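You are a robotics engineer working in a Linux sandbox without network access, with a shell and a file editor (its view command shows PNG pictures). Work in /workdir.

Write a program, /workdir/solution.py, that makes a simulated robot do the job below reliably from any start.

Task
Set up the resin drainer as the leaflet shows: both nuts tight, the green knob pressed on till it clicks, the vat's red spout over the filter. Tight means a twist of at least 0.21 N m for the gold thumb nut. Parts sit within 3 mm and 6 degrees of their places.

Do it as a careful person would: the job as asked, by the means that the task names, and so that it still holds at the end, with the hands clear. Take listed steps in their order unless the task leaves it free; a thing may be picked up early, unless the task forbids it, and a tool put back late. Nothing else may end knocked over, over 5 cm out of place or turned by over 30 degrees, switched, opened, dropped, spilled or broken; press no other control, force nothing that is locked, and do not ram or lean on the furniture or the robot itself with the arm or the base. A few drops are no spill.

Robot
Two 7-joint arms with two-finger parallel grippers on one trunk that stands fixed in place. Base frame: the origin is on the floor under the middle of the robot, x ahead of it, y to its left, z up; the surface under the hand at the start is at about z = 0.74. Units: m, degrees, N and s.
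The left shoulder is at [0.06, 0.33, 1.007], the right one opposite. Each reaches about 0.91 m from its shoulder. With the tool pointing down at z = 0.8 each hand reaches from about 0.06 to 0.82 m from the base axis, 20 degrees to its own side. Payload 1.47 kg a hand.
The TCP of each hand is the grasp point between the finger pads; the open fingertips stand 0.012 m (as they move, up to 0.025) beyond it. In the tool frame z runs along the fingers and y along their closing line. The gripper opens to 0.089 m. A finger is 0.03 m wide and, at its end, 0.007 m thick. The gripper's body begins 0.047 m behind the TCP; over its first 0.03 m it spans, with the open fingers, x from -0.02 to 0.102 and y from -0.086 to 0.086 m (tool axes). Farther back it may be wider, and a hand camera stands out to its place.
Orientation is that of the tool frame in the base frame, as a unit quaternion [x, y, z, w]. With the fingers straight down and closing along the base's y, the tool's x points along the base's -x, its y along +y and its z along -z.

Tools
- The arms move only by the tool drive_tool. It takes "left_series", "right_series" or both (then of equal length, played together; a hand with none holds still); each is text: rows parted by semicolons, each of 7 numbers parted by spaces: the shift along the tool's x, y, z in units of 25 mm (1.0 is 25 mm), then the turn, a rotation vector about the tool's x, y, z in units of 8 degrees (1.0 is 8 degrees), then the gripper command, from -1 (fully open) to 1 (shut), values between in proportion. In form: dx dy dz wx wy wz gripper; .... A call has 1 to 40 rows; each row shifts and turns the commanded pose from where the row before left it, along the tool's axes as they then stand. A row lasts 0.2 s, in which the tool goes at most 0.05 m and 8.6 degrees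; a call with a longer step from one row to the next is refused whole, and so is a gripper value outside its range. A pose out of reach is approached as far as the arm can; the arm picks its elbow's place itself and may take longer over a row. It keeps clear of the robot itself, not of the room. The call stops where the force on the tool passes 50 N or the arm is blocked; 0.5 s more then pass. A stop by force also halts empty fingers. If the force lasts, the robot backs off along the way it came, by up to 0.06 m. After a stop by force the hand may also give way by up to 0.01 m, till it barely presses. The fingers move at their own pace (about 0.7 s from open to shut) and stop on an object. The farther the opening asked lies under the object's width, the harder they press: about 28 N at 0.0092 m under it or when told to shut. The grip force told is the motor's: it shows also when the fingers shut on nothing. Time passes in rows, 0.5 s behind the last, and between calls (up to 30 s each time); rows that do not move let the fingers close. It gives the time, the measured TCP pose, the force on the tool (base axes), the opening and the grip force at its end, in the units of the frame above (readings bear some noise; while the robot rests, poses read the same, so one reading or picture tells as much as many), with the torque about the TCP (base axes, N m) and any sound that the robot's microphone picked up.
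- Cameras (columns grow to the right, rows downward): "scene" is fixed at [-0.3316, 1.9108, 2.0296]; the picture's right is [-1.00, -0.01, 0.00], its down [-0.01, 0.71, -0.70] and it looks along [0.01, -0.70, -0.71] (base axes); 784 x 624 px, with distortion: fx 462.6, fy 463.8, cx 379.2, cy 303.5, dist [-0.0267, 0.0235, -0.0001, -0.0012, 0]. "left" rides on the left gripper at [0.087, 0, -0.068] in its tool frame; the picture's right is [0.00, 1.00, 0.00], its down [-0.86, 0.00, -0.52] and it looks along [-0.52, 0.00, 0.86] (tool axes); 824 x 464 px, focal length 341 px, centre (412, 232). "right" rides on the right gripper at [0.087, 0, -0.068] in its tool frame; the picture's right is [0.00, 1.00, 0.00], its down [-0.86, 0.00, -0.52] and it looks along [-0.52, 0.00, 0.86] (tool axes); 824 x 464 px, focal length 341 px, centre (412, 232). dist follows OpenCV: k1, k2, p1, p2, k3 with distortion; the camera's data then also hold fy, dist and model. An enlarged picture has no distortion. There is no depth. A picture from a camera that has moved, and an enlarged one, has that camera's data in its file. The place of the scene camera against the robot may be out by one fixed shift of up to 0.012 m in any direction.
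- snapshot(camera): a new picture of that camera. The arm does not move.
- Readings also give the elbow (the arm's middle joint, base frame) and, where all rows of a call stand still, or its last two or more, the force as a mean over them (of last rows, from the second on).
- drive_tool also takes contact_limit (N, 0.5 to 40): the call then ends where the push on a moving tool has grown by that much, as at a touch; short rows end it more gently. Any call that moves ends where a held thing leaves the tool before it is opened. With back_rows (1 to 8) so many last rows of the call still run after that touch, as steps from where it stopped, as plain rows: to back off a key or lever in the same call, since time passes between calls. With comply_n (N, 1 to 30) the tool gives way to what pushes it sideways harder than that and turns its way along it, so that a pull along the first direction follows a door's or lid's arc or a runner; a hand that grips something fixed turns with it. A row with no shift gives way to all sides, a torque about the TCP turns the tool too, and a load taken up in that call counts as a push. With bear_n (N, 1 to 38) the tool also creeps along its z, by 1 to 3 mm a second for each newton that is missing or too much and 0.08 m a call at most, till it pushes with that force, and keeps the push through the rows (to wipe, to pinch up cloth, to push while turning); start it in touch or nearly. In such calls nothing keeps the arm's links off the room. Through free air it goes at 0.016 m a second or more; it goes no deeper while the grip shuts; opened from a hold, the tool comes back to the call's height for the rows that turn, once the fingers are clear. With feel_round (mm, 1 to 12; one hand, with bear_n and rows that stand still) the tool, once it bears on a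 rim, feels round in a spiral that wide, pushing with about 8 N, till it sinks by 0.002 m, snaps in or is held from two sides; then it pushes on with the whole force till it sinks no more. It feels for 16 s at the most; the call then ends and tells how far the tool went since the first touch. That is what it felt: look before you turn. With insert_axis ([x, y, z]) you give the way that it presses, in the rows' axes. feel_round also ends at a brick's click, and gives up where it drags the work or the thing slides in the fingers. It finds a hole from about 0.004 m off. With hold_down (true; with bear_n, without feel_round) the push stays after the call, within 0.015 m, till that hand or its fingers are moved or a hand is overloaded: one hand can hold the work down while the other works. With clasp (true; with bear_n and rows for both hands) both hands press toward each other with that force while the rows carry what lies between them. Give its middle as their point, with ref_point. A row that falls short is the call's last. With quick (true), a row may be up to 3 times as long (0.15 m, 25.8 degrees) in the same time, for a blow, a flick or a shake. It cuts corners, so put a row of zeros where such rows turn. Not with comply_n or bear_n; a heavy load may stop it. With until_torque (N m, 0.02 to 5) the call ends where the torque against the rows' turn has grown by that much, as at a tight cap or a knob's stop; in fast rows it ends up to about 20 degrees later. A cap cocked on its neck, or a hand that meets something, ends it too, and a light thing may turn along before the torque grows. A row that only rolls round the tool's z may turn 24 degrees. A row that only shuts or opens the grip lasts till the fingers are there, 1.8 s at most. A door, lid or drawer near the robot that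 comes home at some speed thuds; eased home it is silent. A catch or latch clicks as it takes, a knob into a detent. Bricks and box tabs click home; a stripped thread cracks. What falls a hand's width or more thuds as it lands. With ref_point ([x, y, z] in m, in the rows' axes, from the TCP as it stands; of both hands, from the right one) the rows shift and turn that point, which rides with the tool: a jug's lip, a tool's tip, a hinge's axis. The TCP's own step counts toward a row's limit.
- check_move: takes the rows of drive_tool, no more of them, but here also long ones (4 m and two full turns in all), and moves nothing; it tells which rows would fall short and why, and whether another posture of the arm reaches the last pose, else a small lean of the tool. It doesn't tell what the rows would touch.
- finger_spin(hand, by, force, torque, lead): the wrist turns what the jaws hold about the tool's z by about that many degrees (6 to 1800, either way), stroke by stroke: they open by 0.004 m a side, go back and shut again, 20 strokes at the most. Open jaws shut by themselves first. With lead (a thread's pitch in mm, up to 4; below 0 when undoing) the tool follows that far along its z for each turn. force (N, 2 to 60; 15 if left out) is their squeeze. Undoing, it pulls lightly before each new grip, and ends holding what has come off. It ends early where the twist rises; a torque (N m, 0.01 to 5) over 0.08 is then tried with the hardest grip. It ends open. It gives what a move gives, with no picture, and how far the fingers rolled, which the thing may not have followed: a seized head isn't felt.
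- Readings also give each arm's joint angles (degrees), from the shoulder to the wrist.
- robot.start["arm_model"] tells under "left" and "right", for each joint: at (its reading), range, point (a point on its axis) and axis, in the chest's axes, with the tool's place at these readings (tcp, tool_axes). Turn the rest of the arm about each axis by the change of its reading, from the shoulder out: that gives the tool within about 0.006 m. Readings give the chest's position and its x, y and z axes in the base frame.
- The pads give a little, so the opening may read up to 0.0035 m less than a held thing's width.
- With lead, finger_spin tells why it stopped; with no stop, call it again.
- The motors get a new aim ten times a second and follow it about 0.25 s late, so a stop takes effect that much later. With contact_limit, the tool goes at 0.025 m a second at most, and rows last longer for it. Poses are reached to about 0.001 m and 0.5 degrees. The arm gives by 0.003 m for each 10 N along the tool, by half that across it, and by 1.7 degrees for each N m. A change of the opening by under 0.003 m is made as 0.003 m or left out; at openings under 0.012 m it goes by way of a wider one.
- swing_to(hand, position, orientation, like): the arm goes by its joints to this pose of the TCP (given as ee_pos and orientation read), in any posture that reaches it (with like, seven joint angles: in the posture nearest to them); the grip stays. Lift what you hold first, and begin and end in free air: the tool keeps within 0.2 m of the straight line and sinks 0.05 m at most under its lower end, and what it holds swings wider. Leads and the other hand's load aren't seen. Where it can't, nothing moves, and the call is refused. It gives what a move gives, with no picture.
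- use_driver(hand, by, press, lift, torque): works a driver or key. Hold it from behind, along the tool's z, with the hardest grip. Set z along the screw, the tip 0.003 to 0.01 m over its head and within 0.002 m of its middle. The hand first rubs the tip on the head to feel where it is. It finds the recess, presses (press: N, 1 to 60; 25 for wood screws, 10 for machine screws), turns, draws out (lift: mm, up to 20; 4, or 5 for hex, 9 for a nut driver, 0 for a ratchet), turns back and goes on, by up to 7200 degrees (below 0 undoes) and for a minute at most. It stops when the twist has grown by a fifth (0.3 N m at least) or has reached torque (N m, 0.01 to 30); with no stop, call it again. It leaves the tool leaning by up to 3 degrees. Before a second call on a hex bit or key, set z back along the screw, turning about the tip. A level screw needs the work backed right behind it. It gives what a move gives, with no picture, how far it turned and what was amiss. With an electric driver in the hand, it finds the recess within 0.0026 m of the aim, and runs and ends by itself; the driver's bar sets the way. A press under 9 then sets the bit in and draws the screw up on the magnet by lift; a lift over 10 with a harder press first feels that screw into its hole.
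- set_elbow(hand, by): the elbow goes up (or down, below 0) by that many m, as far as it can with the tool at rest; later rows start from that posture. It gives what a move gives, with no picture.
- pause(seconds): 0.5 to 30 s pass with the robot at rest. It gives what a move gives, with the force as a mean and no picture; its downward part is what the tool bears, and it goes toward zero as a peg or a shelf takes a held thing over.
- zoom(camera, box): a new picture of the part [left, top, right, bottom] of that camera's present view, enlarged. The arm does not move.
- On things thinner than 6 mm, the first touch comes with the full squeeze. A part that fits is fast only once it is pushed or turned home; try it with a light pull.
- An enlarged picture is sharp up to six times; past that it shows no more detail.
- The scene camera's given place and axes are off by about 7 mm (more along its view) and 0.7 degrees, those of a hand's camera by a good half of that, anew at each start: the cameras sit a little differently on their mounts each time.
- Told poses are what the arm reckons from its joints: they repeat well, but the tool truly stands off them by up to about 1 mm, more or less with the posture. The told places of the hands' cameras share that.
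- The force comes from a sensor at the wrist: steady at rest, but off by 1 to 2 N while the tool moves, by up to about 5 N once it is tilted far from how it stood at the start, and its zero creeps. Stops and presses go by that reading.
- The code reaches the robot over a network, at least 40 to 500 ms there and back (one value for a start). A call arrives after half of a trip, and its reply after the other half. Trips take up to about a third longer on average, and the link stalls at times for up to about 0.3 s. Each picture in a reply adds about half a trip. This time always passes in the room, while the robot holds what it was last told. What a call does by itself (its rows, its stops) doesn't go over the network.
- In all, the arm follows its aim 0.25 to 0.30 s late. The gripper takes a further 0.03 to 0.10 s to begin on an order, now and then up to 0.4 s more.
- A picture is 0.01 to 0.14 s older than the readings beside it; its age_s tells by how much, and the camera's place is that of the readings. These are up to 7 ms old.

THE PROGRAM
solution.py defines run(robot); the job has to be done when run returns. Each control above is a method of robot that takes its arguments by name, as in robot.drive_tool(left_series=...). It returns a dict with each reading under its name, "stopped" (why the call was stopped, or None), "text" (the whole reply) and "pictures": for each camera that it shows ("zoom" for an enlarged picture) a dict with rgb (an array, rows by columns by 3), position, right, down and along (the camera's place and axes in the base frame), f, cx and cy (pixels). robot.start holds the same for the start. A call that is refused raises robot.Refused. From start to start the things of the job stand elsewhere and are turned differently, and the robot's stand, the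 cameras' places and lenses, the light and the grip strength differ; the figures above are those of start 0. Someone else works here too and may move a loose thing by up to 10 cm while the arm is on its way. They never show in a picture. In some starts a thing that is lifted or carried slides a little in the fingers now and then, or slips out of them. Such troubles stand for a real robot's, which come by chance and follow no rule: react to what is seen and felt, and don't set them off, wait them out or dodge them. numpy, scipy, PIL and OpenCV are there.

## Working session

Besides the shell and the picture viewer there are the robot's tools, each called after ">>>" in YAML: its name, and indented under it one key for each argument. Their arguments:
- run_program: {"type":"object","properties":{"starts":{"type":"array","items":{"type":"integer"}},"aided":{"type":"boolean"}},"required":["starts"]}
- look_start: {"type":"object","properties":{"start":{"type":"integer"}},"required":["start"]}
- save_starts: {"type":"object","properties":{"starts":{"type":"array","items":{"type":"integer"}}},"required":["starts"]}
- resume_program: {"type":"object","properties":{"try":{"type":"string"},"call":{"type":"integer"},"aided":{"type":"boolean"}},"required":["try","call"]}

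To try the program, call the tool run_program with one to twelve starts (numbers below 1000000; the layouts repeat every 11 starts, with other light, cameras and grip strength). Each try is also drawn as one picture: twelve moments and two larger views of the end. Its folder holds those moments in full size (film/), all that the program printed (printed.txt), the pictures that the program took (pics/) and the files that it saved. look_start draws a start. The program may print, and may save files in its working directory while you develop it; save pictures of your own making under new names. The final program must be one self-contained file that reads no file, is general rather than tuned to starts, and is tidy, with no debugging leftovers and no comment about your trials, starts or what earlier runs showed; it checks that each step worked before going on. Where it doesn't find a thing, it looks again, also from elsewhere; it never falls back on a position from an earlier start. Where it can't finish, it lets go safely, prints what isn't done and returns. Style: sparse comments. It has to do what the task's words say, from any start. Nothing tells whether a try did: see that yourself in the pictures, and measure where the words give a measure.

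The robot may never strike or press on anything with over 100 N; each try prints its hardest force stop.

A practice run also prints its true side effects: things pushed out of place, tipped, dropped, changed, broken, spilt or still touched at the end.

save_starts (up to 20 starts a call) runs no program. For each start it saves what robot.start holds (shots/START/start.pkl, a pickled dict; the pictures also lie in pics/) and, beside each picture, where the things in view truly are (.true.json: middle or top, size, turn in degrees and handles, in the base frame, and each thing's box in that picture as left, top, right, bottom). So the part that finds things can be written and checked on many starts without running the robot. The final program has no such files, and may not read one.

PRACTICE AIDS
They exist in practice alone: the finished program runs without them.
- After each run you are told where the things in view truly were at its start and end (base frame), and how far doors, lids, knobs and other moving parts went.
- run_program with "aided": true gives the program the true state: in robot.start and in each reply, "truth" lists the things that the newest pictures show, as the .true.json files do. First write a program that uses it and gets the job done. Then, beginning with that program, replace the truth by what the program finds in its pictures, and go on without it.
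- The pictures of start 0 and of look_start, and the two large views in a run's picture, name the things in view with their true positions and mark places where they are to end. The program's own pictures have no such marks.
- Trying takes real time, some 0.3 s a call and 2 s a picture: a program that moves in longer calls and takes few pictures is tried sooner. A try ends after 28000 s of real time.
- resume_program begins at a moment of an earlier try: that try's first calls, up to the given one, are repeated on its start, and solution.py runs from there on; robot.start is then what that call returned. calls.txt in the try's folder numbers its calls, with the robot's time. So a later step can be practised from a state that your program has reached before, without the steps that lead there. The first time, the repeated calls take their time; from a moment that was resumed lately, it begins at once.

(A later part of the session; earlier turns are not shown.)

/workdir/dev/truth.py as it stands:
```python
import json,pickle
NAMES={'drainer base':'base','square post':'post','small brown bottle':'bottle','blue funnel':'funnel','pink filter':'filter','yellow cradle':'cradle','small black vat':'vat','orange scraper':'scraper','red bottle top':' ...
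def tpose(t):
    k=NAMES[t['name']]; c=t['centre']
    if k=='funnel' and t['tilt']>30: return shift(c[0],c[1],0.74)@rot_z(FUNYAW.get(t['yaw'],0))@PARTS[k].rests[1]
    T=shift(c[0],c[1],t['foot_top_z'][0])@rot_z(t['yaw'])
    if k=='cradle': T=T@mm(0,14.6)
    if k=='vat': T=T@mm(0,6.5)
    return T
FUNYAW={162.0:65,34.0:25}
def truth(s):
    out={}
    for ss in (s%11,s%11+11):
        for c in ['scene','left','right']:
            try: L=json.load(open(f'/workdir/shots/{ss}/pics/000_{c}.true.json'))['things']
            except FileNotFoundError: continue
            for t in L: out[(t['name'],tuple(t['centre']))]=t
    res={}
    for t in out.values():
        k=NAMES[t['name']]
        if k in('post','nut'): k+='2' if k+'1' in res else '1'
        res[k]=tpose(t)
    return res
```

```bash
cd /workdir; cat src/h_rig.py src/k_tactics.py
```

```text
# ---------------------------------------------------------------- the robot

class Rig:
    """The robot's calls, in terms of poses."""

    def __init__(self, robot):
        self.robot, self.state = robot, dict(robot.start)
        chest = frame(self.state["chest position"], np.array(self.state["chest axes"]).T)
        self.chain = {hand: Chain(self.state["arm_model"][hand], chest) for hand in HANDS}
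        self.lens = {hand: Lens() for hand in HANDS}
        self.asked = {hand: self.opening(hand) for hand in HANDS}
        self.heard, self.last = "", {}

    def call(self, name, **arguments):
        try:
            reply = getattr(self.robot, name)(**arguments)
        except self.robot.Refused as refusal:
            raise Trouble(f"{name} was refused: {refusal}") from None
        self.state.update(reply)
        self.heard += str(reply.get("heard") or "")
        return reply

    def tool(self, hand):
        return frame(self.state[hand + "_ee_pos"], Rotation.from_quat(self.state[hand + "_orientation"]).as_matrix())

    def joints(self, hand):
        return np.array(self.state[hand + "_joint angles"], float)

    def opening(self, hand):
        return float(self.state[hand + "_opening"])

    def force(self, hand):
        return np.array(self.state[hand + "_ft_force"], float)

    def twist_about(self, hand, centre):
        """The torque on the tool about the upright through a point."""
        return self.state[hand + "_moment"][2] + np.cross(self.tool(hand)[:3, 3] - centre, self.force(hand))[2]

    def clicked(self):
        return "snap" in self.heard or "click" in self.heard

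    def balls(self, hand, joints=None, every=1):
        links = self.chain[hand].links(self.joints(hand) if joints is None else joints)
        return np.concatenate([arm_balls(links), carried(links[3], gripper_balls(WIDEST)[::every])])

    def view(self, hand, picture):
        return View(picture, self.lens[hand], self.tool(hand), self.opening(hand), self.balls(other(hand)))

    def snapshot(self, hand):
        self.last[hand] = self.view(hand, self.call("snapshot", camera=hand)["pictures"][hand])
        return self.last[hand]

    def zoom(self, hand, point, half):
        """An enlarged picture of what lies within half (m) of a point, in the view that the hand has now."""
        last = self.last[hand]
        uv, depth = last.project(apply(last.tool @ inverse(self.tool(hand)), point[None])[0])
        size = np.clip(half * last.f / depth, last.size[1] / 11, last.size[1] / 2) * last.size / last.size[1]
        centre = np.clip(uv, size, last.size - size)
        box = [int(v) for v in (*centre - size, *centre + size)]
        return self.view(hand, self.call("zoom", camera=hand, box=box)["pictures"]["zoom"])

    def rows(self, hand, steps, **options):
        """Play (shift, turn) steps, given along the tool's axes."""
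        grip = np.clip(1 - 2 * self.asked[hand] / WIDEST, -1, 1)
        text = ";".join(" ".join(f"{v:.4f}" for v in (*step[:3] / 0.025, *np.degrees(step[3:]) / 8, grip))
                        for step in np.asarray(steps, float))
        return self.call("drive_tool", **{hand + "_series": text}, **options)

    def drive(self, hand, *goals, speed=0.1, rest=0, **options):
        """Straight lines through the goals."""
        here, steps = self.tool(hand), []
        for goal in goals:
            turn = turn_between(here, goal)
            count = int(max(apart(here, goal) / (0.2 * speed), np.degrees(np.linalg.norm(turn)) / 5)) + 1
            for k in range(count):
                along = blend(here, goal, k / count)[:3, :3].T @ (goal[:3, 3] - here[:3, 3])
                steps.append(np.concatenate([along, turn]) / count)
            here = goal
        steps += [np.zeros(6)] * rest
        for first in range(0, len(steps), 40):
            reply = self.rows(hand, steps[first:first + 40], **options)
            if reply["stopped"]:
                break
        return reply

    def circle(self, hand, centre, degrees, rise, step=None, **options):
        """Turn the tool about the upright through centre. Tells how far it went, and whether it was stopped."""
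        start = self.tool(hand)
        upright = lean(start) > 177 and np.linalg.norm(start[:2, 3] - centre[:2]) < 0.003
        count = int(abs(degrees) / (step or (7 if not upright else 13 if options else 22))) + 1
        batch = 10 if options and not upright else 40
        if upright:
            row = np.array([0, 0, -rise, 0, 0, -np.radians(degrees)]) / count
        else:
            move = inverse(start) @ shift(*centre + Z * rise / count) @ rot_z(degrees / count) @ shift(*-centre) @ start
            row = np.concatenate([move[:3, 3], turn_between(np.eye(4), move)])
        for first in range(0, count, batch):
            stopped = self.rows(hand, [row] * min(batch, count - first), **options)["stopped"]
            if stopped:
                break
        went = heading(self.tool(hand) @ inverse(start))
        return degrees / 2 + wrap(went - degrees / 2), bool(stopped)

    def jaws(self, hand, opening):
        self.asked[hand] = min(opening, WIDEST)
        return self.rows(hand, np.zeros((1, 6)))

    def swing(self, hand, goal):
        """To a posture, in legs short enough for the arm to keep to the line in joint space."""
        chain, start = self.chain[hand], self.joints(hand)
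        path = chain.tool(start + (goal - start) * np.linspace(0, 1, 21)[:, None])[:, :3, 3]
        line = path[0] + (path[-1] - path[0]) * np.linspace(0, 1, 21)[:, None]
        if np.linalg.norm(path - line, axis=1).max() > 0.14 or path[:, 2].min() < min(path[[0, -1], 2]) - 0.03:
            self.swing(hand, (start + goal) / 2)
            return self.swing(hand, goal)
        pose = chain.tool(goal)
        reply = self.call("swing_to", hand=hand, position=pose[:3, 3].tolist(), like=goal.tolist(),
                          orientation=Rotation.from_matrix(pose[:3, :3]).as_quat().tolist())
        if reply["stopped"]:
            raise Trouble(f"the {hand} arm stopped: {reply['stopped']}")
        return reply
# ---------------------------------------------------------------- which hand, which grip, by way of where

STEPS = (("cap", "scraper"), ("bottle", "spindle"), ("funnel", "roll"), ("filter", "knob"), ("post1", "post2"),
         ("cradle",), ("nut1", "nut2"), ("vat",))
ORDER = [name for step in STEPS for name in step]
HOVER, HOLE = 0.04, 0.028
YAWS = np.arange(0, 360, 15.0)


class Transfer:
    """One hand takes a part by one grip and brings it to a goal."""

    def __init__(self, name, pick, put, goal, cost):
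        self.name, self.pick, self.put, self.goal, self.cost = name, pick, put, goal, cost
        self.blockers = pick.blockers | put.blockers


def cheapest(options):
    return min((option for option in options if option), key=lambda option: option.cost, default=None)


class Tactics:
    def __init__(self, rig, world):
        self.rig, self.world, self.shunned, self.parked = rig, world, {}, {}

    def planner(self, hand, poses=None):
        poses = self.world.poses if poses is None else poses
        return Planner(self.rig, hand, self.world.room(), poses, self.parked.get(other(hand)))

    def choose_parking(self):
        for hand, side in zip(HANDS, (1, -1)):
            poses = np.concatenate([shift(x, side * y, 1.16) @ hand_down(YAWS) for x, y in ((0.27, 0.4), (0.33, 0.34))])
            way = self.planner(hand).way(poses, Stroke(), Stroke(), travel=0.2, costs=np.repeat([0, 0.6], len(YAWS)))
            self.parked[hand] = way.joints if way else self.rig.joints(hand)

    def pick(self, planner, name, pose, grip, movable=()):
        load, touched = skin_balls(name, inverse(grip.pose)), planner.touching(name, pose, 0.002)
        sunk = SEATS[name].depth if SEATS[name].parent in touched else HOLE if "block" in touched else 0.01
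        lift, way = Stroke(Z * (sunk + HOVER), 0, grip.width, load), None
        for come in (Stroke(back=0.07, opening=grip.wide, around=grip),
                     Stroke(Z * 0.065, 0.015, grip.wide, around=grip, cost=0.3)):
            if not way or way.cost > 1.5:
                way = cheapest([way, planner.way(alike(name, pose) @ grip.pose, come, lift, name, touched, movable)])
        if way:
            way.grip = grip
            way.cost += grip.cost + self.shunned.get((kind(name), planner.hand, grip), 0)
        return way

    def put(self, planner, name, in_hand, grip, goals, depth, movable=()):
        come, way = Stroke(Z * (depth + HOVER), 0, grip.width, skin_balls(name, in_hand)), None
        touched = planner.touching(name, goals[0], 0.004) if depth else []
        for go in (Stroke(back=0.06, opening=grip.loose, around=grip),
                   Stroke(Z * 0.055, 0.005, grip.loose, around=grip, cost=0.3)):
            if not way or way.cost > 1.5:
                way = cheapest([way, planner.way(goals @ inverse(in_hand), come, go, name, touched, movable)])
        return way

    def transfer(self, name, poses, goals, depth, movable, picks=None, limit=np.inf):
        """The cheapest transfer of a part, among things that stand at poses, to one of the goals."""
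        picks, best = {} if picks is None else picks, None
        rest = {known: pose for known, pose in poses.items() if known != name}
        planners = {hand: (self.planner(hand, poses), self.planner(hand, rest)) for hand in HANDS}
        for grip in sorted(part(name).grips, key=lambda grip: grip.cost):
            for hand, (before, after) in planners.items():
                if grip.cost + 0.4 > limit:
                    return best
                if (hand, grip) not in picks:
                    picks[hand, grip] = self.pick(before, name, poses[name], grip, movable)
                pick = picks[hand, grip]
                if pick and pick.cost + 0.2 < limit:
                    after.now = pick.joints
                    put = self.put(after, name, inverse(grip.pose), grip, goals, depth, movable)
                    if put and pick.cost + put.cost < limit:
                        best = Transfer(name, pick, put, goals[put.index], pick.cost + put.cost)
                        limit = best.cost
        return best

    def future(self, name):
        """How things will stand when it is the part's turn, and which of them will still be loose."""
        before = [earlier for earlier in ORDER[:ORDER.index(name)] if earlier not in self.world.placed]
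        poses = {**self.world.poses, **{earlier: self.world.seat(earlier) for earlier in before}}
        return poses, [loose for loose in self.world.loose() if loose not in before and loose != name]

    def to_seat(self, name, pose=None, limit=np.inf):
        poses, movable = self.future(name)
        poses[name] = poses[name] if pose is None else pose
        return self.transfer(name, poses, alike(name, self.world.seat(name)), SEATS[name].depth, movable, None, limit)

    def reachable(self, name, poses, movable):
        planners = [self.planner(hand, poses) for hand in HANDS]
        movable = [loose for loose in movable if loose != name]
        return any(self.pick(planner, name, poses[name], grip, movable) for grip in part(name).grips for planner in planners)

    def press(self, top):
        """A way to bring the tips of the shut fingers down on a point."""
        tilts = np.array(MILD)
        tips = [Grip(0, 0, tilt, beyond=15 / np.tan(np.radians(abs(tilt) or 90))).pose for tilt in tilts]
        poses = np.concatenate([shift(*top[:3, 3]) @ rot_z(YAWS) @ pose for pose in tips])
        stroke, costs = Stroke(Z * 0.04, 0.0, 0.0), np.repeat(np.abs(tilts) / 15, len(YAWS))
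        return cheapest(self.planner(hand).way(poses, stroke, stroke, "knob", ["roll", "spindle"], costs=costs)
                        for hand in HANDS)

    def wrench(self, name):
        """A way to take hold of a nut, and the angle that the hand can then turn it clockwise."""
        seat, best = self.world.seat(name), (np.inf, None, 0)
        for grip in part(name).grips[:len(MILD)]:
            for hand in HANDS:
                if grip.cost + 0.8 < best[0]:
                    way, sweep = self.planner(hand, {**self.world.poses, name: seat}).sweep(shift(*seat[:3, 3]), grip, name)
                    if way and way.cost + grip.cost + 300 / sweep < best[0]:
                        way.grip, best = grip, (way.cost + grip.cost + 300 / sweep, way, sweep)
        return best[1:]

    def spots(self, name, near, count=7):
        """Free places on the bench, best first."""
        world = self.world
        grid = np.mgrid[0.29:0.72:0.02, -0.44:0.45:0.02].reshape(2, -1).T
        gap = np.minimum(grid[:, 0] - world.low[0] + 0.04, grid[:, 1] - world.low[1] - 0.03)
        for known, pose in world.poses.items():
            if known != name:
                points = apply(pose, part(known).skin)
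                room = np.linalg.norm(grid[:, None] - points[:, :2], axis=2) - 0.15 * (points[:, 2] - BENCH)
                gap = np.minimum(gap, room.min(1) - 0.03 * (known == "base"))
        gap -= 0.8 * part(name).mesh.radius
        score = np.minimum(gap, 0.08) - 0.1 * np.abs(grid[:, 0] - 0.42) - 0.04 * np.linalg.norm(grid - near[:2], axis=1)
        score[gap < 0.0] = -np.inf
        while count and np.isfinite(score.max()):
            spot, count = grid[score.argmax()], count - 1
            score[np.linalg.norm(grid - spot, axis=1) < 0.09] = -np.inf
            yield spot

    @staticmethod
    def resting(name, spot, rest):
        """The poses in which the part may lie so on that spot."""
        poses = shift(*spot, BENCH) @ rot_z(YAWS) @ shift(*-middle(name, rest)[:2]) @ rest
        return poses if abs(rest[2, 2]) > 0.99 else np.concatenate([alike(name, pose)[::2] for pose in poses[::2]])

    def to_spot(self, name, fixed=(), limit=np.inf):
        """The cheapest transfer to a free place from which the part can go on to its seat."""
        world, picks, best, tried = self.world, {}, None, 0
        movable = [loose for loose in world.loose() if loose != name and loose not in fixed]
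        for rest in part(name).rests[name == "scraper":]:
            for spot in self.spots(name, middle(name, world.poses[name])):
                first = self.transfer(name, world.poses, self.resting(name, spot, rest), 0, movable, picks, limit - 1)
                second = first and self.to_seat(name, first.goal, limit - first.cost)
                if second:
                    first.cost += second.cost
                    best, limit, tried = first, first.cost, tried + 1
                if tried >= 2 or (best and best.cost < 4):
                    return best
            if best:
                break
        return best

    def viewpoint(self, point, seen_from=(), distance=0.3, hands=HANDS):
        """A way to bring a camera to where it sees the point, from another side than before."""
        poses = np.concatenate([hand_down(YAWS[::2], pitch) for pitch in (10, -10, -25, -40, -55)])
        poses = shift(*point) @ poses @ shift(*-(EYE + GAZE * distance))
        eyes = apply(poses, EYE[None])[:, 0]
        rays = point + (eyes - point)[:, None] * np.linspace(0.15, 1, 16)[:, None]
        rays = np.concatenate([rays, np.full(rays.shape[:2] + (1,), 0.004)], 2)
        costs = np.where(poses[:, 2, 3] < BENCH + 0.2, np.inf, 1.5 * (1 - unit(eyes - point)[:, 2]))
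        for eye in seen_from:
            costs += 3 * np.maximum(0, unit(eyes - point) @ unit(eye - point) - 0.6)
        ways = []
        for hand in hands:
            planner = self.planner(hand)
            hidden = np.min(list(planner.gaps(rays, ["room"]).values()), axis=0, initial=1) < 0
            stay = Stroke(opening=self.rig.opening(hand))
            ways.append(planner.way(poses, stay, stay, costs=costs + 2 * hidden))
        return cheapest(ways)
```

```bash
cd /workdir; cat src/f_clear.py src/g_plan.py dev/debug.py
```

```text
# ---------------------------------------------------------------- clearance

def gripper_balls(opening):
    """Balls (x, y, z, radius) round the gripper in the tool frame, with the margin each needs."""
    w, tip = opening * 500, fingertip(opening) * 1000
    knee = np.array([np.interp(w, (0, 13.5, 29, 44.5), v) for v in ((41, 54, 66, 76), (-48, -52, -62, -73))])
    balls = [(x, y, z, 29) for x in (-4, 12) for y in (-28, 0, 28) for z in (-72,)]
    balls += [(0, y, z, 44) for y in (-16, 16) for z in (-100, -130)]
    balls += [(-42, 0, -103, 27), (50, 0, -112, 22), (70, 0, -100, 20), (90, 0, -86, 29)]
    for s in (1, -1):
        balls += [(x, s * (w + 3.5), tip - 3.5, 5) for x in (-11.5, -4, 4, 11.5)]
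        balls += [(x, s * (w + 6.5), tip - z, 8.5) for x in (-9, 0, 9) for z in (15, 26, 37)]
        for t in (0, 1 / 3, 2 / 3, 1):
            y, z = (1 - t) * np.array([w + 8, tip - 50]) + t * knee
            balls.append((0, s * y, z, 15))
        balls.append((0, s * (knee[0] + 35) / 2, knee[1] / 2 - 45, 18))
    return np.array(balls) / 1000


ARM_BALLS = [np.array(balls) / 1000 for balls in (
    [(0, 0, 110, 80), (10, 0, 200, 75), (52, 0, 293, 95)],
    [(-55, 0, 50, 80), (-77, 0, 130, 65), (-77, 0, 200, 65), (-77, 0, 270, 75), (-77, 0, 342, 80)],
    [(-45, 0, 0, 65), (-76, 0, -25, 55), (-76, 0, 30, 55), (-76, 0, 80, 50)])]


def carried(poses, balls):
    """The balls, put at each of the poses."""
    centres = apply(poses, balls[:, :3])
    return np.concatenate([centres, np.broadcast_to(balls[:, 3:], centres.shape[:-1] + (1,))], -1)


def arm_balls(links):
    return np.concatenate([carried(link, balls) for link, balls in zip(links, ARM_BALLS)], -2)


def ball_gaps(a, b):
    """Least gap between two sets of balls, for each leading index."""
    d = np.linalg.norm(a[..., :, None, :3] - b[..., None, :, :3], axis=-1)
    return (d - a[..., :, None, 3] - b[..., None, :, 3]).min((-1, -2))


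class Obstacle:
    FAR = 0.04

    def __init__(self, solids, pose=np.eye(4)):
        self.solids = [(inverse(pose @ at), size) for at, size in solids]
        signs = np.array(np.meshgrid(*[(-1, 1)] * 3)).reshape(3, -1).T
        corners = np.concatenate([apply(pose @ at, signs * size[:3]) for at, size in solids])
        self.low, self.high = corners.min(0) - self.FAR, corners.max(0) + self.FAR

    def gaps(self, balls):
        """Least gap to each set of balls (sets by balls by 4), up to FAR."""
        near = np.ones(balls.shape[:2], bool)
        for k in range(3):
            near &= (balls[..., k] + balls[..., 3] > self.low[k]) & (balls[..., k] - balls[..., 3] < self.high[k])
        out = np.full(near.shape, self.FAR)
        near_balls = balls[near]
        least = np.full(len(near_balls), self.FAR)
        for into, size in self.solids if len(near_balls) else ():
            x, y, z = (np.abs(apply(into, near_balls[:, :3])) - size[:3] + [size[3], size[3], 0]).T
            side = np.hypot(np.maximum(x, 0), np.maximum(y, 0)) + np.minimum(np.maximum(x, y), 0) - size[3]
            d = np.hypot(np.maximum(side, 0), np.maximum(z, 0)) + np.minimum(np.maximum(side, z), 0)
            least = np.minimum(least, d - near_balls[:, 3])
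        out[near] = least
        return out.min(1)


def trunk(chains):
    """The robot's own stand."""
    solids = [drum(90, 0, 1420, (-50, 0)), box(300, 200, 1350, 1650, (0, 0)), box(260, 860, 560, 760, (30, 0))]
    return Obstacle(solids + [drum(80, 700, 1080, chain.shoulder[:2] * 1000) for chain in chains])
# ---------------------------------------------------------------- planning

HOME = np.array([15.0, -25.0, 0.0, 120.0, 0.0, 80.0, 0.0])


class Stroke:
    """A straight move to or from a working pose, with the jaws' opening and what they hold or lie round."""

    def __init__(self, world=(0, 0, 0), back=0.0, opening=WIDEST, load=None, around=None, cost=0.0):
        self.world, self.back, self.opening = np.array(world, float), back, opening
        self.load, self.around, self.cost = load, around, cost

    def poses(self, working, share):
        return shift(*self.world * share) @ working @ shift(0, 0, -self.back * share)

    def shares(self, step):
        return np.linspace(0, 1, int((np.linalg.norm(self.world) + self.back) / step) + 2)


class Way:
    """How one hand comes to a working pose and leaves it."""

    def __init__(self, hand, index, pose, come, go, joints, cost, blockers):
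        self.hand, self.index, self.pose, self.come, self.go = hand, index, pose, come, go
        self.joints, self.cost, self.blockers = joints, cost, blockers
        self.grip = None


class Planner:
    """Plans for one hand among the things as they stand now."""

    def __init__(self, rig, hand, room, poses, mate=None):
        self.hand, self.chain, self.now = hand, rig.chain[hand], rig.joints(hand)
        self.things = {name: Obstacle(part(name).solids, pose) for name, pose in poses.items()}
        self.things["room"] = Obstacle(room)
        self.trunk = trunk(rig.chain.values())
        self.mate = rig.balls(other(hand), mate, 3)

    def gaps(self, balls, skip=()):
        return {name: thing.gaps(balls) for name, thing in self.things.items() if name not in skip}

    def touching(self, name, pose, within):
        return [known for known, gap in self.gaps(skin_balls(name, pose)[None], [name]).items() if gap[0] < within]

    def own_gap(self, arm, hand):
        """Gap of an arm and its hand to the rest of the robot."""
        both = np.concatenate([arm[:, 1:], hand], 1)
        return np.minimum.reduce([self.trunk.gaps(both), ball_gaps(both, self.mate) - 0.02,
                                  ball_gaps(hand, arm[:, :5])])

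    def hand_gaps(self, poses, stroke, work, touched):
        """Gaps of the gripper and its load along a stroke; the fingers may reach round the work."""
        along = np.stack([stroke.poses(poses, share) for share in stroke.shares(0.012)], 1)
        balls = gripper_balls(stroke.opening)
        gaps = self.gaps(carried(along, balls).reshape(len(poses), -1, 4), [work])
        if stroke.load is not None:
            swept = carried(along[:, ::2], stroke.load).reshape(len(poses), -1, 4)
            for name, gap in self.gaps(swept, ["room", work, *touched]).items():
                gaps[name] = np.minimum(gaps[name], gap)
        elif stroke.around:
            slim = balls * [1, 1, 1, 0.5] + [0, 0, 0, 0.0035]
            local = carried(stroke.around.pose @ inverse(poses)[:, None] @ along, slim)
            gaps[work] = Obstacle(part(work).solids).gaps(local.reshape(len(poses), -1, 4))
        return gaps

    def posture_cost(self, q, travel):
        elbow = self.chain.links(q)[1][:, 2, 3] - self.chain.shoulder[2]
        return (np.maximum(0, 30 - self.chain.room(q)) / 25 + np.maximum(0, 55 - q[:, 3]) / 30
                + np.maximum(0, 0.1 - elbow) * 4 + np.abs(q - HOME)[:, :6].sum(1) / 700
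                + travel * np.abs(q - self.now).max(1) / 250)

    def way(self, poses, come, go, work=None, touched=(), movable=(), travel=1.0, costs=0.0):
        """The best way to one of the poses, or None. Things in movable may stand in it, at a price."""
        def price(gaps):
            total = np.zeros(len(next(iter(gaps.values()))))
            for name, gap in gaps.items():
                total += np.where(gap < 0, 4.0 if name in movable else np.inf, 0)
            near = [gap for name, gap in gaps.items() if name not in ("room", work, *touched)]
            return total + np.clip(1 - np.min(near, axis=0, initial=1) / 0.015, 0, 1)

        index = np.flatnonzero(np.linalg.norm(poses[:, :3, 3] - self.chain.shoulder, axis=1) < 0.91)
        if not len(index):
            return None
        inward, outward = (self.hand_gaps(poses[index], stroke, work, touched) for stroke in (come, go))
        gaps = {name: np.minimum(inward.get(name, 1), outward.get(name, 1)) for name in {*inward, *outward}}
        cost = price(gaps) + (np.zeros(len(poses)) + costs)[index]
        free = np.flatnonzero(np.isfinite(cost))
        if not len(free):
            return None
        k, q = self.chain.solve(poses[index[free]], step=7.0, margin=10.0)
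        k = free[k]
        cost = cost[k] + self.posture_cost(q, travel)
        order = np.argsort(cost)
        for batch in np.split(order, [40, 200, 800, 2400])[:4]:
            if not len(batch):
                break
            working, total = poses[index[k[batch]]], cost[batch]
            arms, ends, sound = [], [], np.ones(len(batch), bool)
            for stroke in (come, go):
                at = q[batch]
                for share in stroke.shares(0.03):
                    at, left = self.chain.follow(at, stroke.poses(working, share), 3 if share else 0)
                    links = self.chain.links(at)
                    arms.append(arm_balls(links))
                    sound &= (left < 5e-4) & (self.chain.room(at) > 8) & (at[:, 3] > 29)
                    sound &= self.own_gap(arms[-1], carried(links[3], gripper_balls(stroke.opening)[:14])) > 0.005
                ends.append(at)
            arm_gaps = {name: gap - 0.004 for name, gap in self.gaps(np.concatenate(arms, 1)).items()}
            total = np.where(sound, total + price(arm_gaps), np.inf)
            best = total.argmin()
            if np.isfinite(total[best]):
                j = k[batch[best]]
                blockers = {name for name in movable if name in gaps and min(gaps[name][j], arm_gaps[name][best]) < 0}
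                return Way(self.hand, index[j], working[best], come, go, ends[0][best],
                           total[best] + come.cost + go.cost, blockers)
        return None

    def sweep(self, centre, grip, work):
        """The way to where the hand can turn a gripped thing farthest clockwise about the upright, and that angle."""
        step, stroke = 7.5, Stroke(back=0.05, opening=grip.loose, around=grip)
        poses = centre @ rot_z(-np.arange(0, 360, step)) @ grip.pose
        free = np.min(list(self.hand_gaps(poses, stroke, work, ()).values()), axis=0) > -0.0005
        k, q = self.chain.solve(poses, step=7.0, margin=13.0)
        k, q = k[free[k]], q[free[k]]
        alive, at, sweeps = np.arange(len(k)), q.copy(), np.zeros(len(k))
        for count in range(45):
            index, left = (k[alive] + count) % len(poses), 0.0
            if grip.tilt:
                at, left = self.chain.follow(at, poses[index], 2)
            else:
                at[:, 6] += step * self.chain.sign[6] * (count > 0)
            sound = free[index] & (left < 5e-4) & (self.chain.room(at) > 12) & (at[:, 3] > 36)
            if count % 3 == 0 and sound.any():
                links = self.chain.links(at)
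                sound &= self.own_gap(arm_balls(links), carried(links[3], gripper_balls(grip.loose)[:14])) > 0.005
                sound &= np.min(list(self.gaps(arm_balls(links)).values()), axis=0) > 0.004
            alive, at = alive[sound], at[sound]
            sweeps[alive] = count * step
            if not len(alive):
                break
        if not len(k) or sweeps.max() < 40:
            return None, 0
        cost = self.posture_cost(q, 0.5)
        for j in np.argsort(cost + 300 / np.maximum(sweeps, 1))[:20]:
            at, left = q[j:j + 1], 0.0
            for share in stroke.shares(0.02):
                at, left = self.chain.follow(at, stroke.poses(poses[k[j:j + 1]], share), 3)
            if left[0] < 5e-4 and self.chain.room(at[0]) > 8 and sweeps[j] >= 40:
                return Way(self.hand, k[j], poses[k[j]], stroke, stroke, at[0], cost[j], set()), sweeps[j]
        return None, 0

    def clearance(self, q, opening, load):
        """Least gap of the whole arm at each posture, with room for the load to slide down."""
        links = self.chain.links(q)
        arm, hand = arm_balls(links), carried(links[3], gripper_balls(opening))
        if load is not None:
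            hand = np.concatenate([hand, carried(links[3], load[::2]), carried(mm(z=-25) @ links[3], load[1::2])], 1)
        own = self.own_gap(arm, np.concatenate([hand[:, :14], hand[:, 14::6]], 1))
        return np.minimum(np.min(list(self.gaps(np.concatenate([arm, hand], 1)).values()), axis=0), own + 0.02)

    def route(self, goal, opening, load, seed=0):
        """Postures that lead to goal along free straight lines in joint space, or None."""
        ends = np.array([self.now, goal])
        end_tools, end_gaps = self.chain.tool(ends), self.clearance(ends, opening, load)

        def free(a, b):
            q = a + (b - a) * np.linspace(0, 1, int(np.linalg.norm(b - a) / 1.2) + 2)[:, None]
            for some in (q[::8], q):
                tools = self.chain.tool(some)[:, :3, 3]
                away = np.linalg.norm(tools[:, None] - end_tools[:, :3, 3], axis=2)
                needed = np.minimum(0.028, (np.minimum(end_gaps, 0.012) - 0.002 + 0.15 * away).min(1))
                if (self.clearance(some, opening, load) < needed).any():
                    return False
            return True

        rng, nodes, known = np.random.default_rng(seed), ends, {}
        for attempt in range(7):
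            if attempt:
                more = self.detours(ends, end_tools, attempt, rng)
                nodes = np.concatenate([nodes, more[self.clearance(more, opening, load) > 0.028]])
            length = np.abs(nodes[:, None] - nodes).max(2) + 0.3 * np.linalg.norm(nodes[:, None] - nodes, axis=2) + 45
            for _ in range(40):
                for (i, j), good in known.items():
                    length[i, j] = length[j, i] = length[i, j] if good else np.inf
                before = dijkstra(length, indices=1, return_predecessors=True)[1]
                if before[0] < 0:
                    break
                path = [0]
                while path[-1] != 1:
                    path.append(before[path[-1]])
                for leg in zip(path, path[1:]):
                    if leg not in known:
                        known[leg] = free(*nodes[list(leg)])
                    if not known[leg]:
                        break
                else:
                    return nodes[path[1:]]
        return None

    def detours(self, ends, tools, attempt, rng):
        """Postures to go by: the ends raised and drawn in, then more and more scattered ones."""
        share = rng.random((12 * attempt, 1))
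        q = np.concatenate([np.repeat(ends, 8, axis=0), ends[0] * (1 - share) + ends[1] * share])
        q[16:] += rng.normal(0, 8 * (attempt - 1), q[16:].shape)
        start = self.chain.tool(q)
        inward = unit((self.chain.shoulder - start[:, :3, 3]) * [1, 1, 0])
        step = inward * rng.uniform(0, 0.07 * attempt, (len(q), 1)) + Z * rng.uniform(0.03, 0.2, (len(q), 1))
        step[16:, 2] = np.maximum(0, BENCH + rng.uniform(0.25, 0.5, len(q) - 16) - start[16:, 2, 3])
        for share in np.linspace(0.25, 1, 4):
            q = self.chain.follow(q, shift(*step.T * share) @ start, 2)[0]
        return q[(self.chain.room(q) > 10) & (q[:, 3] > 35)]
import pickle, time, traceback, functools, json
np.set_printoptions(precision=2, suppress=True, linewidth=220)
LOG = open('log.txt', 'a'); D = dict(clock=0, n=0, pic=0, depth=0, job=None, truth=[], t0=time.time())
_print = print
def log(*a): _print(f"{D['clock']:6.1f}", ' ' * D['depth'], *a, file=LOG, flush=True)
def print(*a): log('PRINT', *a); _print(f"{D['clock']:.0f}", *a)
NAMES = {'drainer base':'base','square post':'post','small brown bottle':'bottle','blue funnel':'funnel','pink filter':'filter','yellow cradle':'cradle','small black vat':'vat','orange scraper':'scraper','red bottle top':'cap','wooden spindle':'spindle','short paper roll':'roll','gold thumb nut':'nut','green knob':'knob','wooden parts block':'block','leaflet':'leaflet'}
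def vs_truth(name, pose):
    p = apply(pose, part(name).mesh.points); c = middle(name, pose)
    ts = [t for t in D['truth'] if NAMES.get(t['name']) == kind(name)]
    if not ts: return ''
    t = min(ts, key=lambda t: np.linalg.norm(np.array(t['centre']) - c))
    return f"T{((c - t['centre']) * 1000).round(1)} tilt {lean(pose):.1f}/{t['tilt']}" + ('' if part(name).round else f" yaw {wrap(heading(pose) - t['yaw'], 360 / part(name).symmetry):.1f}")
def dd(a, b, name):
    return f"d{((middle(name, b) - middle(name, a)) * 1000).round(1)} {np.degrees(np.linalg.norm(turn_between(a, b))):.1f}deg"
_call = Rig.call
def call(self, name, **k):
    r = _call(self, name, **k); D['clock'] = r.get('clock', D['clock']); D['n'] += 1
    if 'truth' in r and r.get('pictures'): D['truth'] = r['truth']
    h = k.get('hand') or k.get('camera') or ('left' if 'left_series' in k else 'right')
    if name not in ('snapshot', 'zoom'):
        rows = k.get(h + '_series', '').count(';') + 1; o = {a: b for a, b in k.items() if a in ('contact_limit', 'until_torque')}
        log(f"#{D['n']}", name[:5], h[0], rows if name == 'drive_tool' else '', o or '', 'p', (np.array(r[h + '_ee_pos']) * 1000).round(1), 'F', r[h + '_ft_force'], 'M', r[h + '_moment'], 'w', round(r[h + '_opening'] * 1000, 1), r[h + '_grasp_force'],
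            'q', np.array(r[h + '_joint angles']).round().astype(int).tolist() if name == 'swing_to' or 'until_torque' in k else '', ('STOP ' + r['stopped'][:110]) if r.get('stopped') else '', ('HEARD ' + str(r['heard'])) if r.get('heard') else '')
    return r
Rig.call = call
_view = Rig.view
def view(self, hand, picture):
    v = _view(self, hand, picture); D['pic'] += 1; v.id, v.hand, v.opening, v.call = D['pic'], hand, self.opening(hand), D['n']; return v
Rig.view = view
def keep(v, tag):
    j = D['job']; bodies = j.world.bodies('leaflet') + v.screens[1:]
    im = np.clip(v.rgb * 1.25, 0, 255).astype('u1')
    for i, (m, p) in enumerate(bodies):
        if v.faces(m, p):
            o = Outline(v, m, p, bodies[:i] + bodies[i + 1:], 90)
            for u in v.project(apply(p, o.local))[0]: cv2.circle(im, (int(round(u[0])), int(round(u[1]))), 1, (255, 255, 0) if i >= len(j.world.bodies('leaflet')) else (0, 255, 255), -1)
    cv2.imwrite(f'v{v.id:03d}_{tag}.jpg', im[..., ::-1], [1, 85])
    pickle.dump(dict(call=v.call, told=v.told, f=v.f, centre=v.centre, hand=v.hand, tool=v.tool, opening=v.opening, arm=v.arm, mount=v.lens.mount, green=v.lens.green, poses=dict(j.world.poses), placed=set(j.world.placed), on=dict(j.world.on), low=j.world.low, high=j.world.high,
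                     held=j.held and (j.held.name, j.held.pose, part(j.held.name).grips.index(j.held.grip)), gripped=j.held and j.held.gripped, truth=D['truth'], joints={h: j.rig.joints(h) for h in HANDS}), open(f'v{v.id:03d}.pkl', 'wb'))
def trace(cls, name, before=None, after=None):
    f = getattr(cls, name)
    def g(self, *a, **k):
        if isinstance(self, Worker): D['job'] = self
        if before: log('>', name, before(self, *a, **k)); D['depth'] += 1
        t = time.process_time()
        try: r = f(self, *a, **k)
        finally:
            if before: D['depth'] -= 1
        if after:
            s = after(self, r, *a, **k)
            if s is not None: log('<', name, s, f'[{time.process_time() - t:.0f}s]' if time.process_time() - t > 2 else '')
        return r
    setattr(cls, name, g)
def desc(t): return 'None' if not t else f"{t.name} {t.pick.hand[0]} g{part(t.name).grips.index(t.pick.grip)}({t.pick.grip.tilt}) {t.pick.cost:.1f}+{t.put.cost:.1f}={t.cost:.1f} {sorted(t.blockers) or ''} to {t.goal[:2, 3].round(3)}"
for n in ('install', 'set_aside', 'screw', 'search'): trace(Job, n, lambda s, name, *a, **k: '==== ' + name)
for n in ('press_knob', 'put_away', 'insert', 'set_down', 'finish', 'release'): trace(Job, n, lambda s, *a, **k: '==')
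trace(Job, 'fetch', lambda s, t, *a: desc(t))
trace(Job, 'survey', lambda s: '', lambda s, r: (sorted(s.world.lost), [np.r_[l.mount[:3, 3] * 1000, np.degrees(turn_between(np.eye(4), l.mount))].round(1).tolist() for l in s.rig.lens.values()], s.world.low, s.world.high))
trace(Job, 'lower', None, lambda s, r, goal, *a: f"height {r * 1000:.1f} off {((s.rig.tool(s.held.hand) @ s.held.pose - goal)[:2, 3] * 1000).round(1)}")
trace(Job, 'tighten', None, lambda s, r, *a: r)
trace(Job, 'confirm', None, lambda s, r, hand, name: f"{name} seat {dd(s.world.seat(name), s.world.poses[name], name)}")
trace(Tactics, 'wrench', None, lambda s, r, name: r[0] and (r[0].hand, r[0].grip.tilt, r[1]))
trace(World, 'find', None, lambda s, r, name, *a, **k: f"{name} {r:.2f} " + (f"{middle(name, s.poses[name]).round(3)} on {s.on.get(name)} {vs_truth(name, s.poses[name])}" if name in s.poses else ''))
trace(Rig, 'circle', None, lambda s, r, h, c, *a, **k: f"{r[0]:.1f} {r[1]} twist {s.twist_about(h, c):.3f}")
_sup = Guess.support; _tint = tint
def support(self, *a): r = _sup(self, *a); D.setdefault('sup', []).append(round(float(r), 2)); D['npts'] = sum(len(o.local) for o in self.outlines); return r
def tint(*a): D['tint'] = r = _tint(*a); return r
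Guess.support = support
_refit = World.refit
def refit(self, name, views, slack=None):
    a = self.poses[name]; D['sup'] = []; r = _refit(self, name, views, slack)
    if r is not None or slack: log(' refit', f'v{views[0].id}', name, bool(r) if r is not None else r, D['sup'], D.get('npts'), 'tint %.2f %.2f %d' % D['tint'], dd(a, self.poses[name], name), vs_truth(name, self.poses[name]))
    return r
World.refit = refit
_fh = Worker.fit_held
def fit_held(self, views):
    h = self.held; a = h.pose; g = h.gripped; D['sup'] = []; _fh(self, views); view = views[0]
    log(' held', f'v{view.id}', h.name, D['sup'], 'SLID' * (g is not h.gripped), D.get('npts'), dd(a, h.pose, h.name), vs_truth(h.name, view.tool @ h.pose))
Worker.fit_held = fit_held
_pic = Worker.picture
def flush():
    for x in D.get('last') or (): keep(*x)
    D['last'] = None
def picture(self, hand, close=None):
    flush(); v = _pic(self, hand, close); D['last'] = [(x, (self.held.name if self.held else 'look') + '_z' * i) for i, x in enumerate(v)]; return v
Worker.picture = picture
_call2 = Rig.call
def call2(self, name, **k):
    flush(); return _call2(self, name, **k)
Rig.call = call2
_run = run
def run(robot):
    try: _run(robot)
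    except Exception:
        log(traceback.format_exc()); _print('CRASH', traceback.format_exc()[-300:])
    finally: log('real', round(time.time() - D['t0']), 'cpu', round(time.process_time()), 'calls', D['n'], 'pics', D['pic'])

_gone = World.gone
def gone(self, name, views):
    r = _gone(self, name, views)
    if r or (name in BRIGHT and D['tint'][2] >= 15 and D['tint'][0] < 0.4): log(' GONE' if r else ' faint', f'v{views[0].id}', name, 'tint %.2f %.2f %d' % D['tint'])
    return r
World.gone = gone
_search = Rig.snapshot
def snapshot(self, hand):
    v = _search(self, hand); j = D['job']
    if j.world.lost and j.world.poses: keep(v, 'search')
    return v
Rig.snapshot = snapshot

_route = Planner.route
def route(self, goal, opening, load, seed=0):
    r = _route(self, goal, opening, load, seed)
    if r is None:
        ends = np.array([self.now, goal]); log('NOROUTE', self.hand, ends.round().tolist(), self.clearance(ends, opening, load) * 1000, self.chain.tool(ends)[:, :3, 3].tolist())
        D['nr'] = D.get('nr', 0) + 1; pickle.dump((self.hand, ends, opening, load, dict(D['job'].world.poses), D['job'].world.room(), self.mate), open(f"noroute{D['nr']}.pkl", 'wb'))
    return r
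Planner.route = route
```

```bash
cd /workdir; cat dev/ed.py; cat dev/load.py; cat dev/t_slides.py; cat /tmp/d.py; ls; ls tries 2>/dev/null | tail -15
```

```text
def sub(f,a,b,n=1):
    import glob
    f=glob.glob(f'/workdir/src/{f}_*.py')[0]; s=open(f).read(); assert s.count(a)>=1,(f,a); open(f,'w').write(s.replace(a,b,n))
import glob,sys,pickle,time
for _f in sorted(glob.glob('/workdir/src/[a-y]_*.py')): exec(compile(open(_f).read(),_f,'exec'))
np.set_printoptions(precision=3,suppress=True,linewidth=170)
def savei(n,im): cv2.imwrite(n,np.ascontiguousarray(im[...,::-1]))
def start(s): return pickle.load(open(f'/workdir/shots/{s}/start.pkl','rb'))
exec(open('/workdir/dev/truth.py').read())
L0={h:Lens() for h in HANDS}
def lview(f,lens=None):
    d=pickle.load(open(f,'rb')); t=d['told']
    if lens is None:
        lens=Lens(); lens.mount=d['mount']; lens.green=d.get('green',np.log(np.array([95,125,100.])).astype('f4'))
    v=View(dict(rgb=d['rgb'],position=t[:3,3],right=t[:3,0],down=t[:3,1],along=t[:3,2],f=d['f'],cx=d['centre'][0]+.5,cy=d['centre'][1]+.5),lens,d['tool'],d['opening'],d.get('arm',np.zeros((0,4)))); v.hand=d['hand']; v.opening=d['opening']
    return v
def overlay(v,bodies,box=None,k=3,gain=1.4):
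    box=box or (0,0,824,464); im=cv2.resize(np.clip(v.rgb[box[1]:box[3],box[0]:box[2]]*gain,0,255).astype('u1'),None,fx=k,fy=k,interpolation=cv2.INTER_CUBIC)
    for i,(m,p) in enumerate(bodies):
        o=Outline(v,m,p,bodies[:i]+bodies[i+1:],150)
        for u in (v.project(apply(p,o.local))[0]-box[:2]+.5)*k-.5: cv2.circle(im,(int(round(u[0])),int(round(u[1]))),1 if k>1.2 else 0,(255,255,0) if i%2 else (0,255,255),-1)
    return im
def tposes(L):
    res={}
    for t in L:
        k=NAMES[t['name']]
        if k in('post','nut'): k+='2' if k+'1' in res else '1'
        res[k]=tpose(t)
    return res
def survey(s,run='011'):
    d=pickle.load(open(f'/workdir/runs/{run}_start{s}/survey.pkl','rb')); lens={h:Lens() for h in HANDS}; vs=[]; seen={}
    for v in d['views']:
        h=v['hand']; st=v['state']
        vs.append(View(v['pic'],lens[h],frame(st[h+'_ee_pos'],Rotation.from_quat(st[h+'_orientation']).as_matrix()),st[h+'_opening'],armb(d['start'],st,other(h)))); vs[-1].hand=h
        for t in st.get('truth',[]): seen[(t['name'],tuple(np.round(np.array(t['centre'])*50)))]=t
    return vs,tposes(seen.values())
CC=dict(bench=(0,90,0),blue=(0,0,255),lime=(120,255,0),pink=(255,100,255),red=(255,0,0),orange=(255,128,0),yellow=(255,255,0),wood=(170,120,70),grey=(128,128,128))
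def classes(v):
    im=sum(v.colour([n])[...,None]*np.array(c) for n,c in CC.items())
    k=v.colour(['black'])[...,None]; w=v.colour(['white'])[...,None]
    return (im*(1-k)*(1-w)+255*w).astype('u1')

def armb(s0,st,h):
    chest=frame(s0["chest position"], np.array(s0["chest axes"]).T); links=Chain(s0['arm_model'][h],chest).links(st[h+'_joint angles'])
    return np.concatenate([arm_balls(links),carried(links[3],gripper_balls(WIDEST))])

def rview(run,k):
    """view k of a run like '013_4'; .d holds the state after it was used"""
    folder=f"/workdir/runs/{run.replace('_','_start')}"; f=glob.glob(f'{folder}/v{k:03d}.pkl')
    if not f: return None
    d=pickle.load(open(f[0],'rb')); t=d['told']
    allp=sorted((x for x in glob.glob(f"{folder}/pics/*.png") if 'scene' not in x),key=lambda x:(int(x.split('/')[-1].split('_')[0]),x)); g=[allp[k-1]]
    assert np.abs(np.array(json.load(open(g[0][:-3]+'json'))['position'])-t[:3,3]).max()<5e-4,(run,k)
    lens=Lens(); lens.mount=d['mount']; lens.green=d['green']
    v=View(dict(rgb=cv2.imread(g[0])[...,::-1].copy(),position=t[:3,3],right=t[:3,0],down=t[:3,1],along=t[:3,2],f=d['f'],cx=d['centre'][0]+.5,cy=d['centre'][1]+.5),lens,d['tool'],d['opening'],d['arm'])
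    v.hand,v.opening,v.d,v.k,v.run=d['hand'],d['opening'],d,k,run; v.zoomed=d['f']>360
    return v
def rmeta(run):
    return {int(f[-7:-4]):pickle.load(open(f,'rb')) for f in sorted(glob.glob(f"/workdir/runs/{run.replace('_','_start')}/v*.pkl"))}
def true_of(d,name,near):
    ts=[t for t in d['truth'] if NAMES.get(t['name'])==kind(name)]
    return min(ts,key=lambda t:np.linalg.norm(np.array(t['centre'])-near)) if ts else None
def rsurvey(run,n=9):
    folder=f"/workdir/runs/{run.replace('_','_start')}"; lens={h:Lens() for h in HANDS}; vs=[]
    allp=sorted((x for x in glob.glob(f"{folder}/pics/*.png") if 'scene' not in x),key=lambda x:(int(x.split('/')[-1].split('_')[0]),x))
    M=rmeta(run); n=min(M)-1
    mount={d['hand']:inverse(d['tool'])@d['told'] for d in M.values()}
    for f in allp[:n]:
        j=json.load(open(f[:-3]+'json')); h=f.split('_')[-1][:-4]; pic=dict(j,rgb=cv2.imread(f)[...,::-1].copy())
        cam=frame(j['position'],np.column_stack([j['right'],j['down'],j['along']])); tool=cam@inverse(mount[h]); tool[:3,:3]=Rotation.from_matrix(tool[:3,:3]).as_matrix()
        v=View(pic,lens[h],tool,WIDEST,np.zeros((0,4))); v.hand=h; vs.append(v)
    return vs
exec(open('/workdir/dev/load.py').read())
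for run in sys.argv[1:]:
    M=rmeta(run); prev=None
    for k,d in M.items():
        if not d['held'] or d['f']>360: 
            if not d['held']: prev=None
            continue
        name,pose,g=d['held']; c=middle(name,d['tool']@pose); t=true_of(d,name,c)
        if t is None: continue
        loc=apply(inverse(d['tool']),np.array([t['centre']]))[0]*1000; est=middle(name,pose)*1000
        if prev is not None and prev[0]==name and (np.linalg.norm(loc-prev[1])>3 ):
            print(run,k,name,'g',g,part(name).grips[g].tilt,'slid',(loc-prev[1]).round(1),'tilt',prev[2],'->',t['tilt'],'est err',(est-loc).round(1),'lean est %.1f'%lean(d['tool']@pose),'open %.1f->%.1f'%(prev[3]*1000,d['opening']*1000))
        prev=(name,loc,t['tilt'],d['opening'])
exec(open('/workdir/dev/load.py').read())
V=[]
for run in [f'024_{i}' for i in (11,13,16,17,19,20,21)]:
    c=0
    for k,d in rmeta(run).items():
        if d['held'] and kind(d['held'][0])=='post' and d['f']<360:
            c+=1
            if c<=3: V.append(rview(run,k))
        elif not d['held']: c=0
print(len(V))
def mk(w=20,cut=1,top=162,tc=1,r=3.9,rt=3,zt=181,tip=183):
    return [bar((0,0,0,0),(w-2*tc,w-2*tc,0.1,0),(w,w,cut,tc),(w,w,cut,top-tc),(w-2*tc,w-2*tc,0.1,top),(0,0,0,top),facets=1),lathe((0,top),(r,top),(r,zt),(rt,tip),(0,tip),sides=18)]
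def score(pieces):
    PARTS['post'].mesh=Mesh(*pieces); S=[];E=[]
    for v in V:
        d=v.d; n=d['held'][0]; oth=[(part(a).mesh,b) for a,b in d['poses'].items() if a!=n]
        g=fit(Guess('post',v.tool@d['held'][1],(1,0.4,0.7,0.4,1,0.4),v.tool@shift(0,0,.012)),[v],oth); o,w=g.edges(); S.append((w*np.exp(-1.5*o**2)).mean())
        t=true_of(d,n,middle(n,g.pose)); E.append((inverse(v.tool)[:3,:3]@(middle(n,g.pose)-t['centre']))*1000)
    return round(np.mean(S),3),np.median(E,0).round(1),np.percentile(np.abs(E),85,axis=0).round(1)
print('old',score([brick(19.4, 19.4, 0, 161.7), lathe((0, 161.7), (3.8, 161.7), (3.8, 183), (0, 183), sides=18)]))
print('new',score(mk()))
for k,vs in dict(w=(19.6,20.3),cut=(.6,1.3),top=(161.5,162.5),tc=(.6,.8,1.3),r=(3.7,4.1),rt=(2.6,3.3),zt=(180,182),tip=(182.4,183.6)).items():
    for x in vs: print(k,x,score(mk(**{k:x})))
__pycache__
bak
dev
pics
runs
shots
solution.py
src
start0
```

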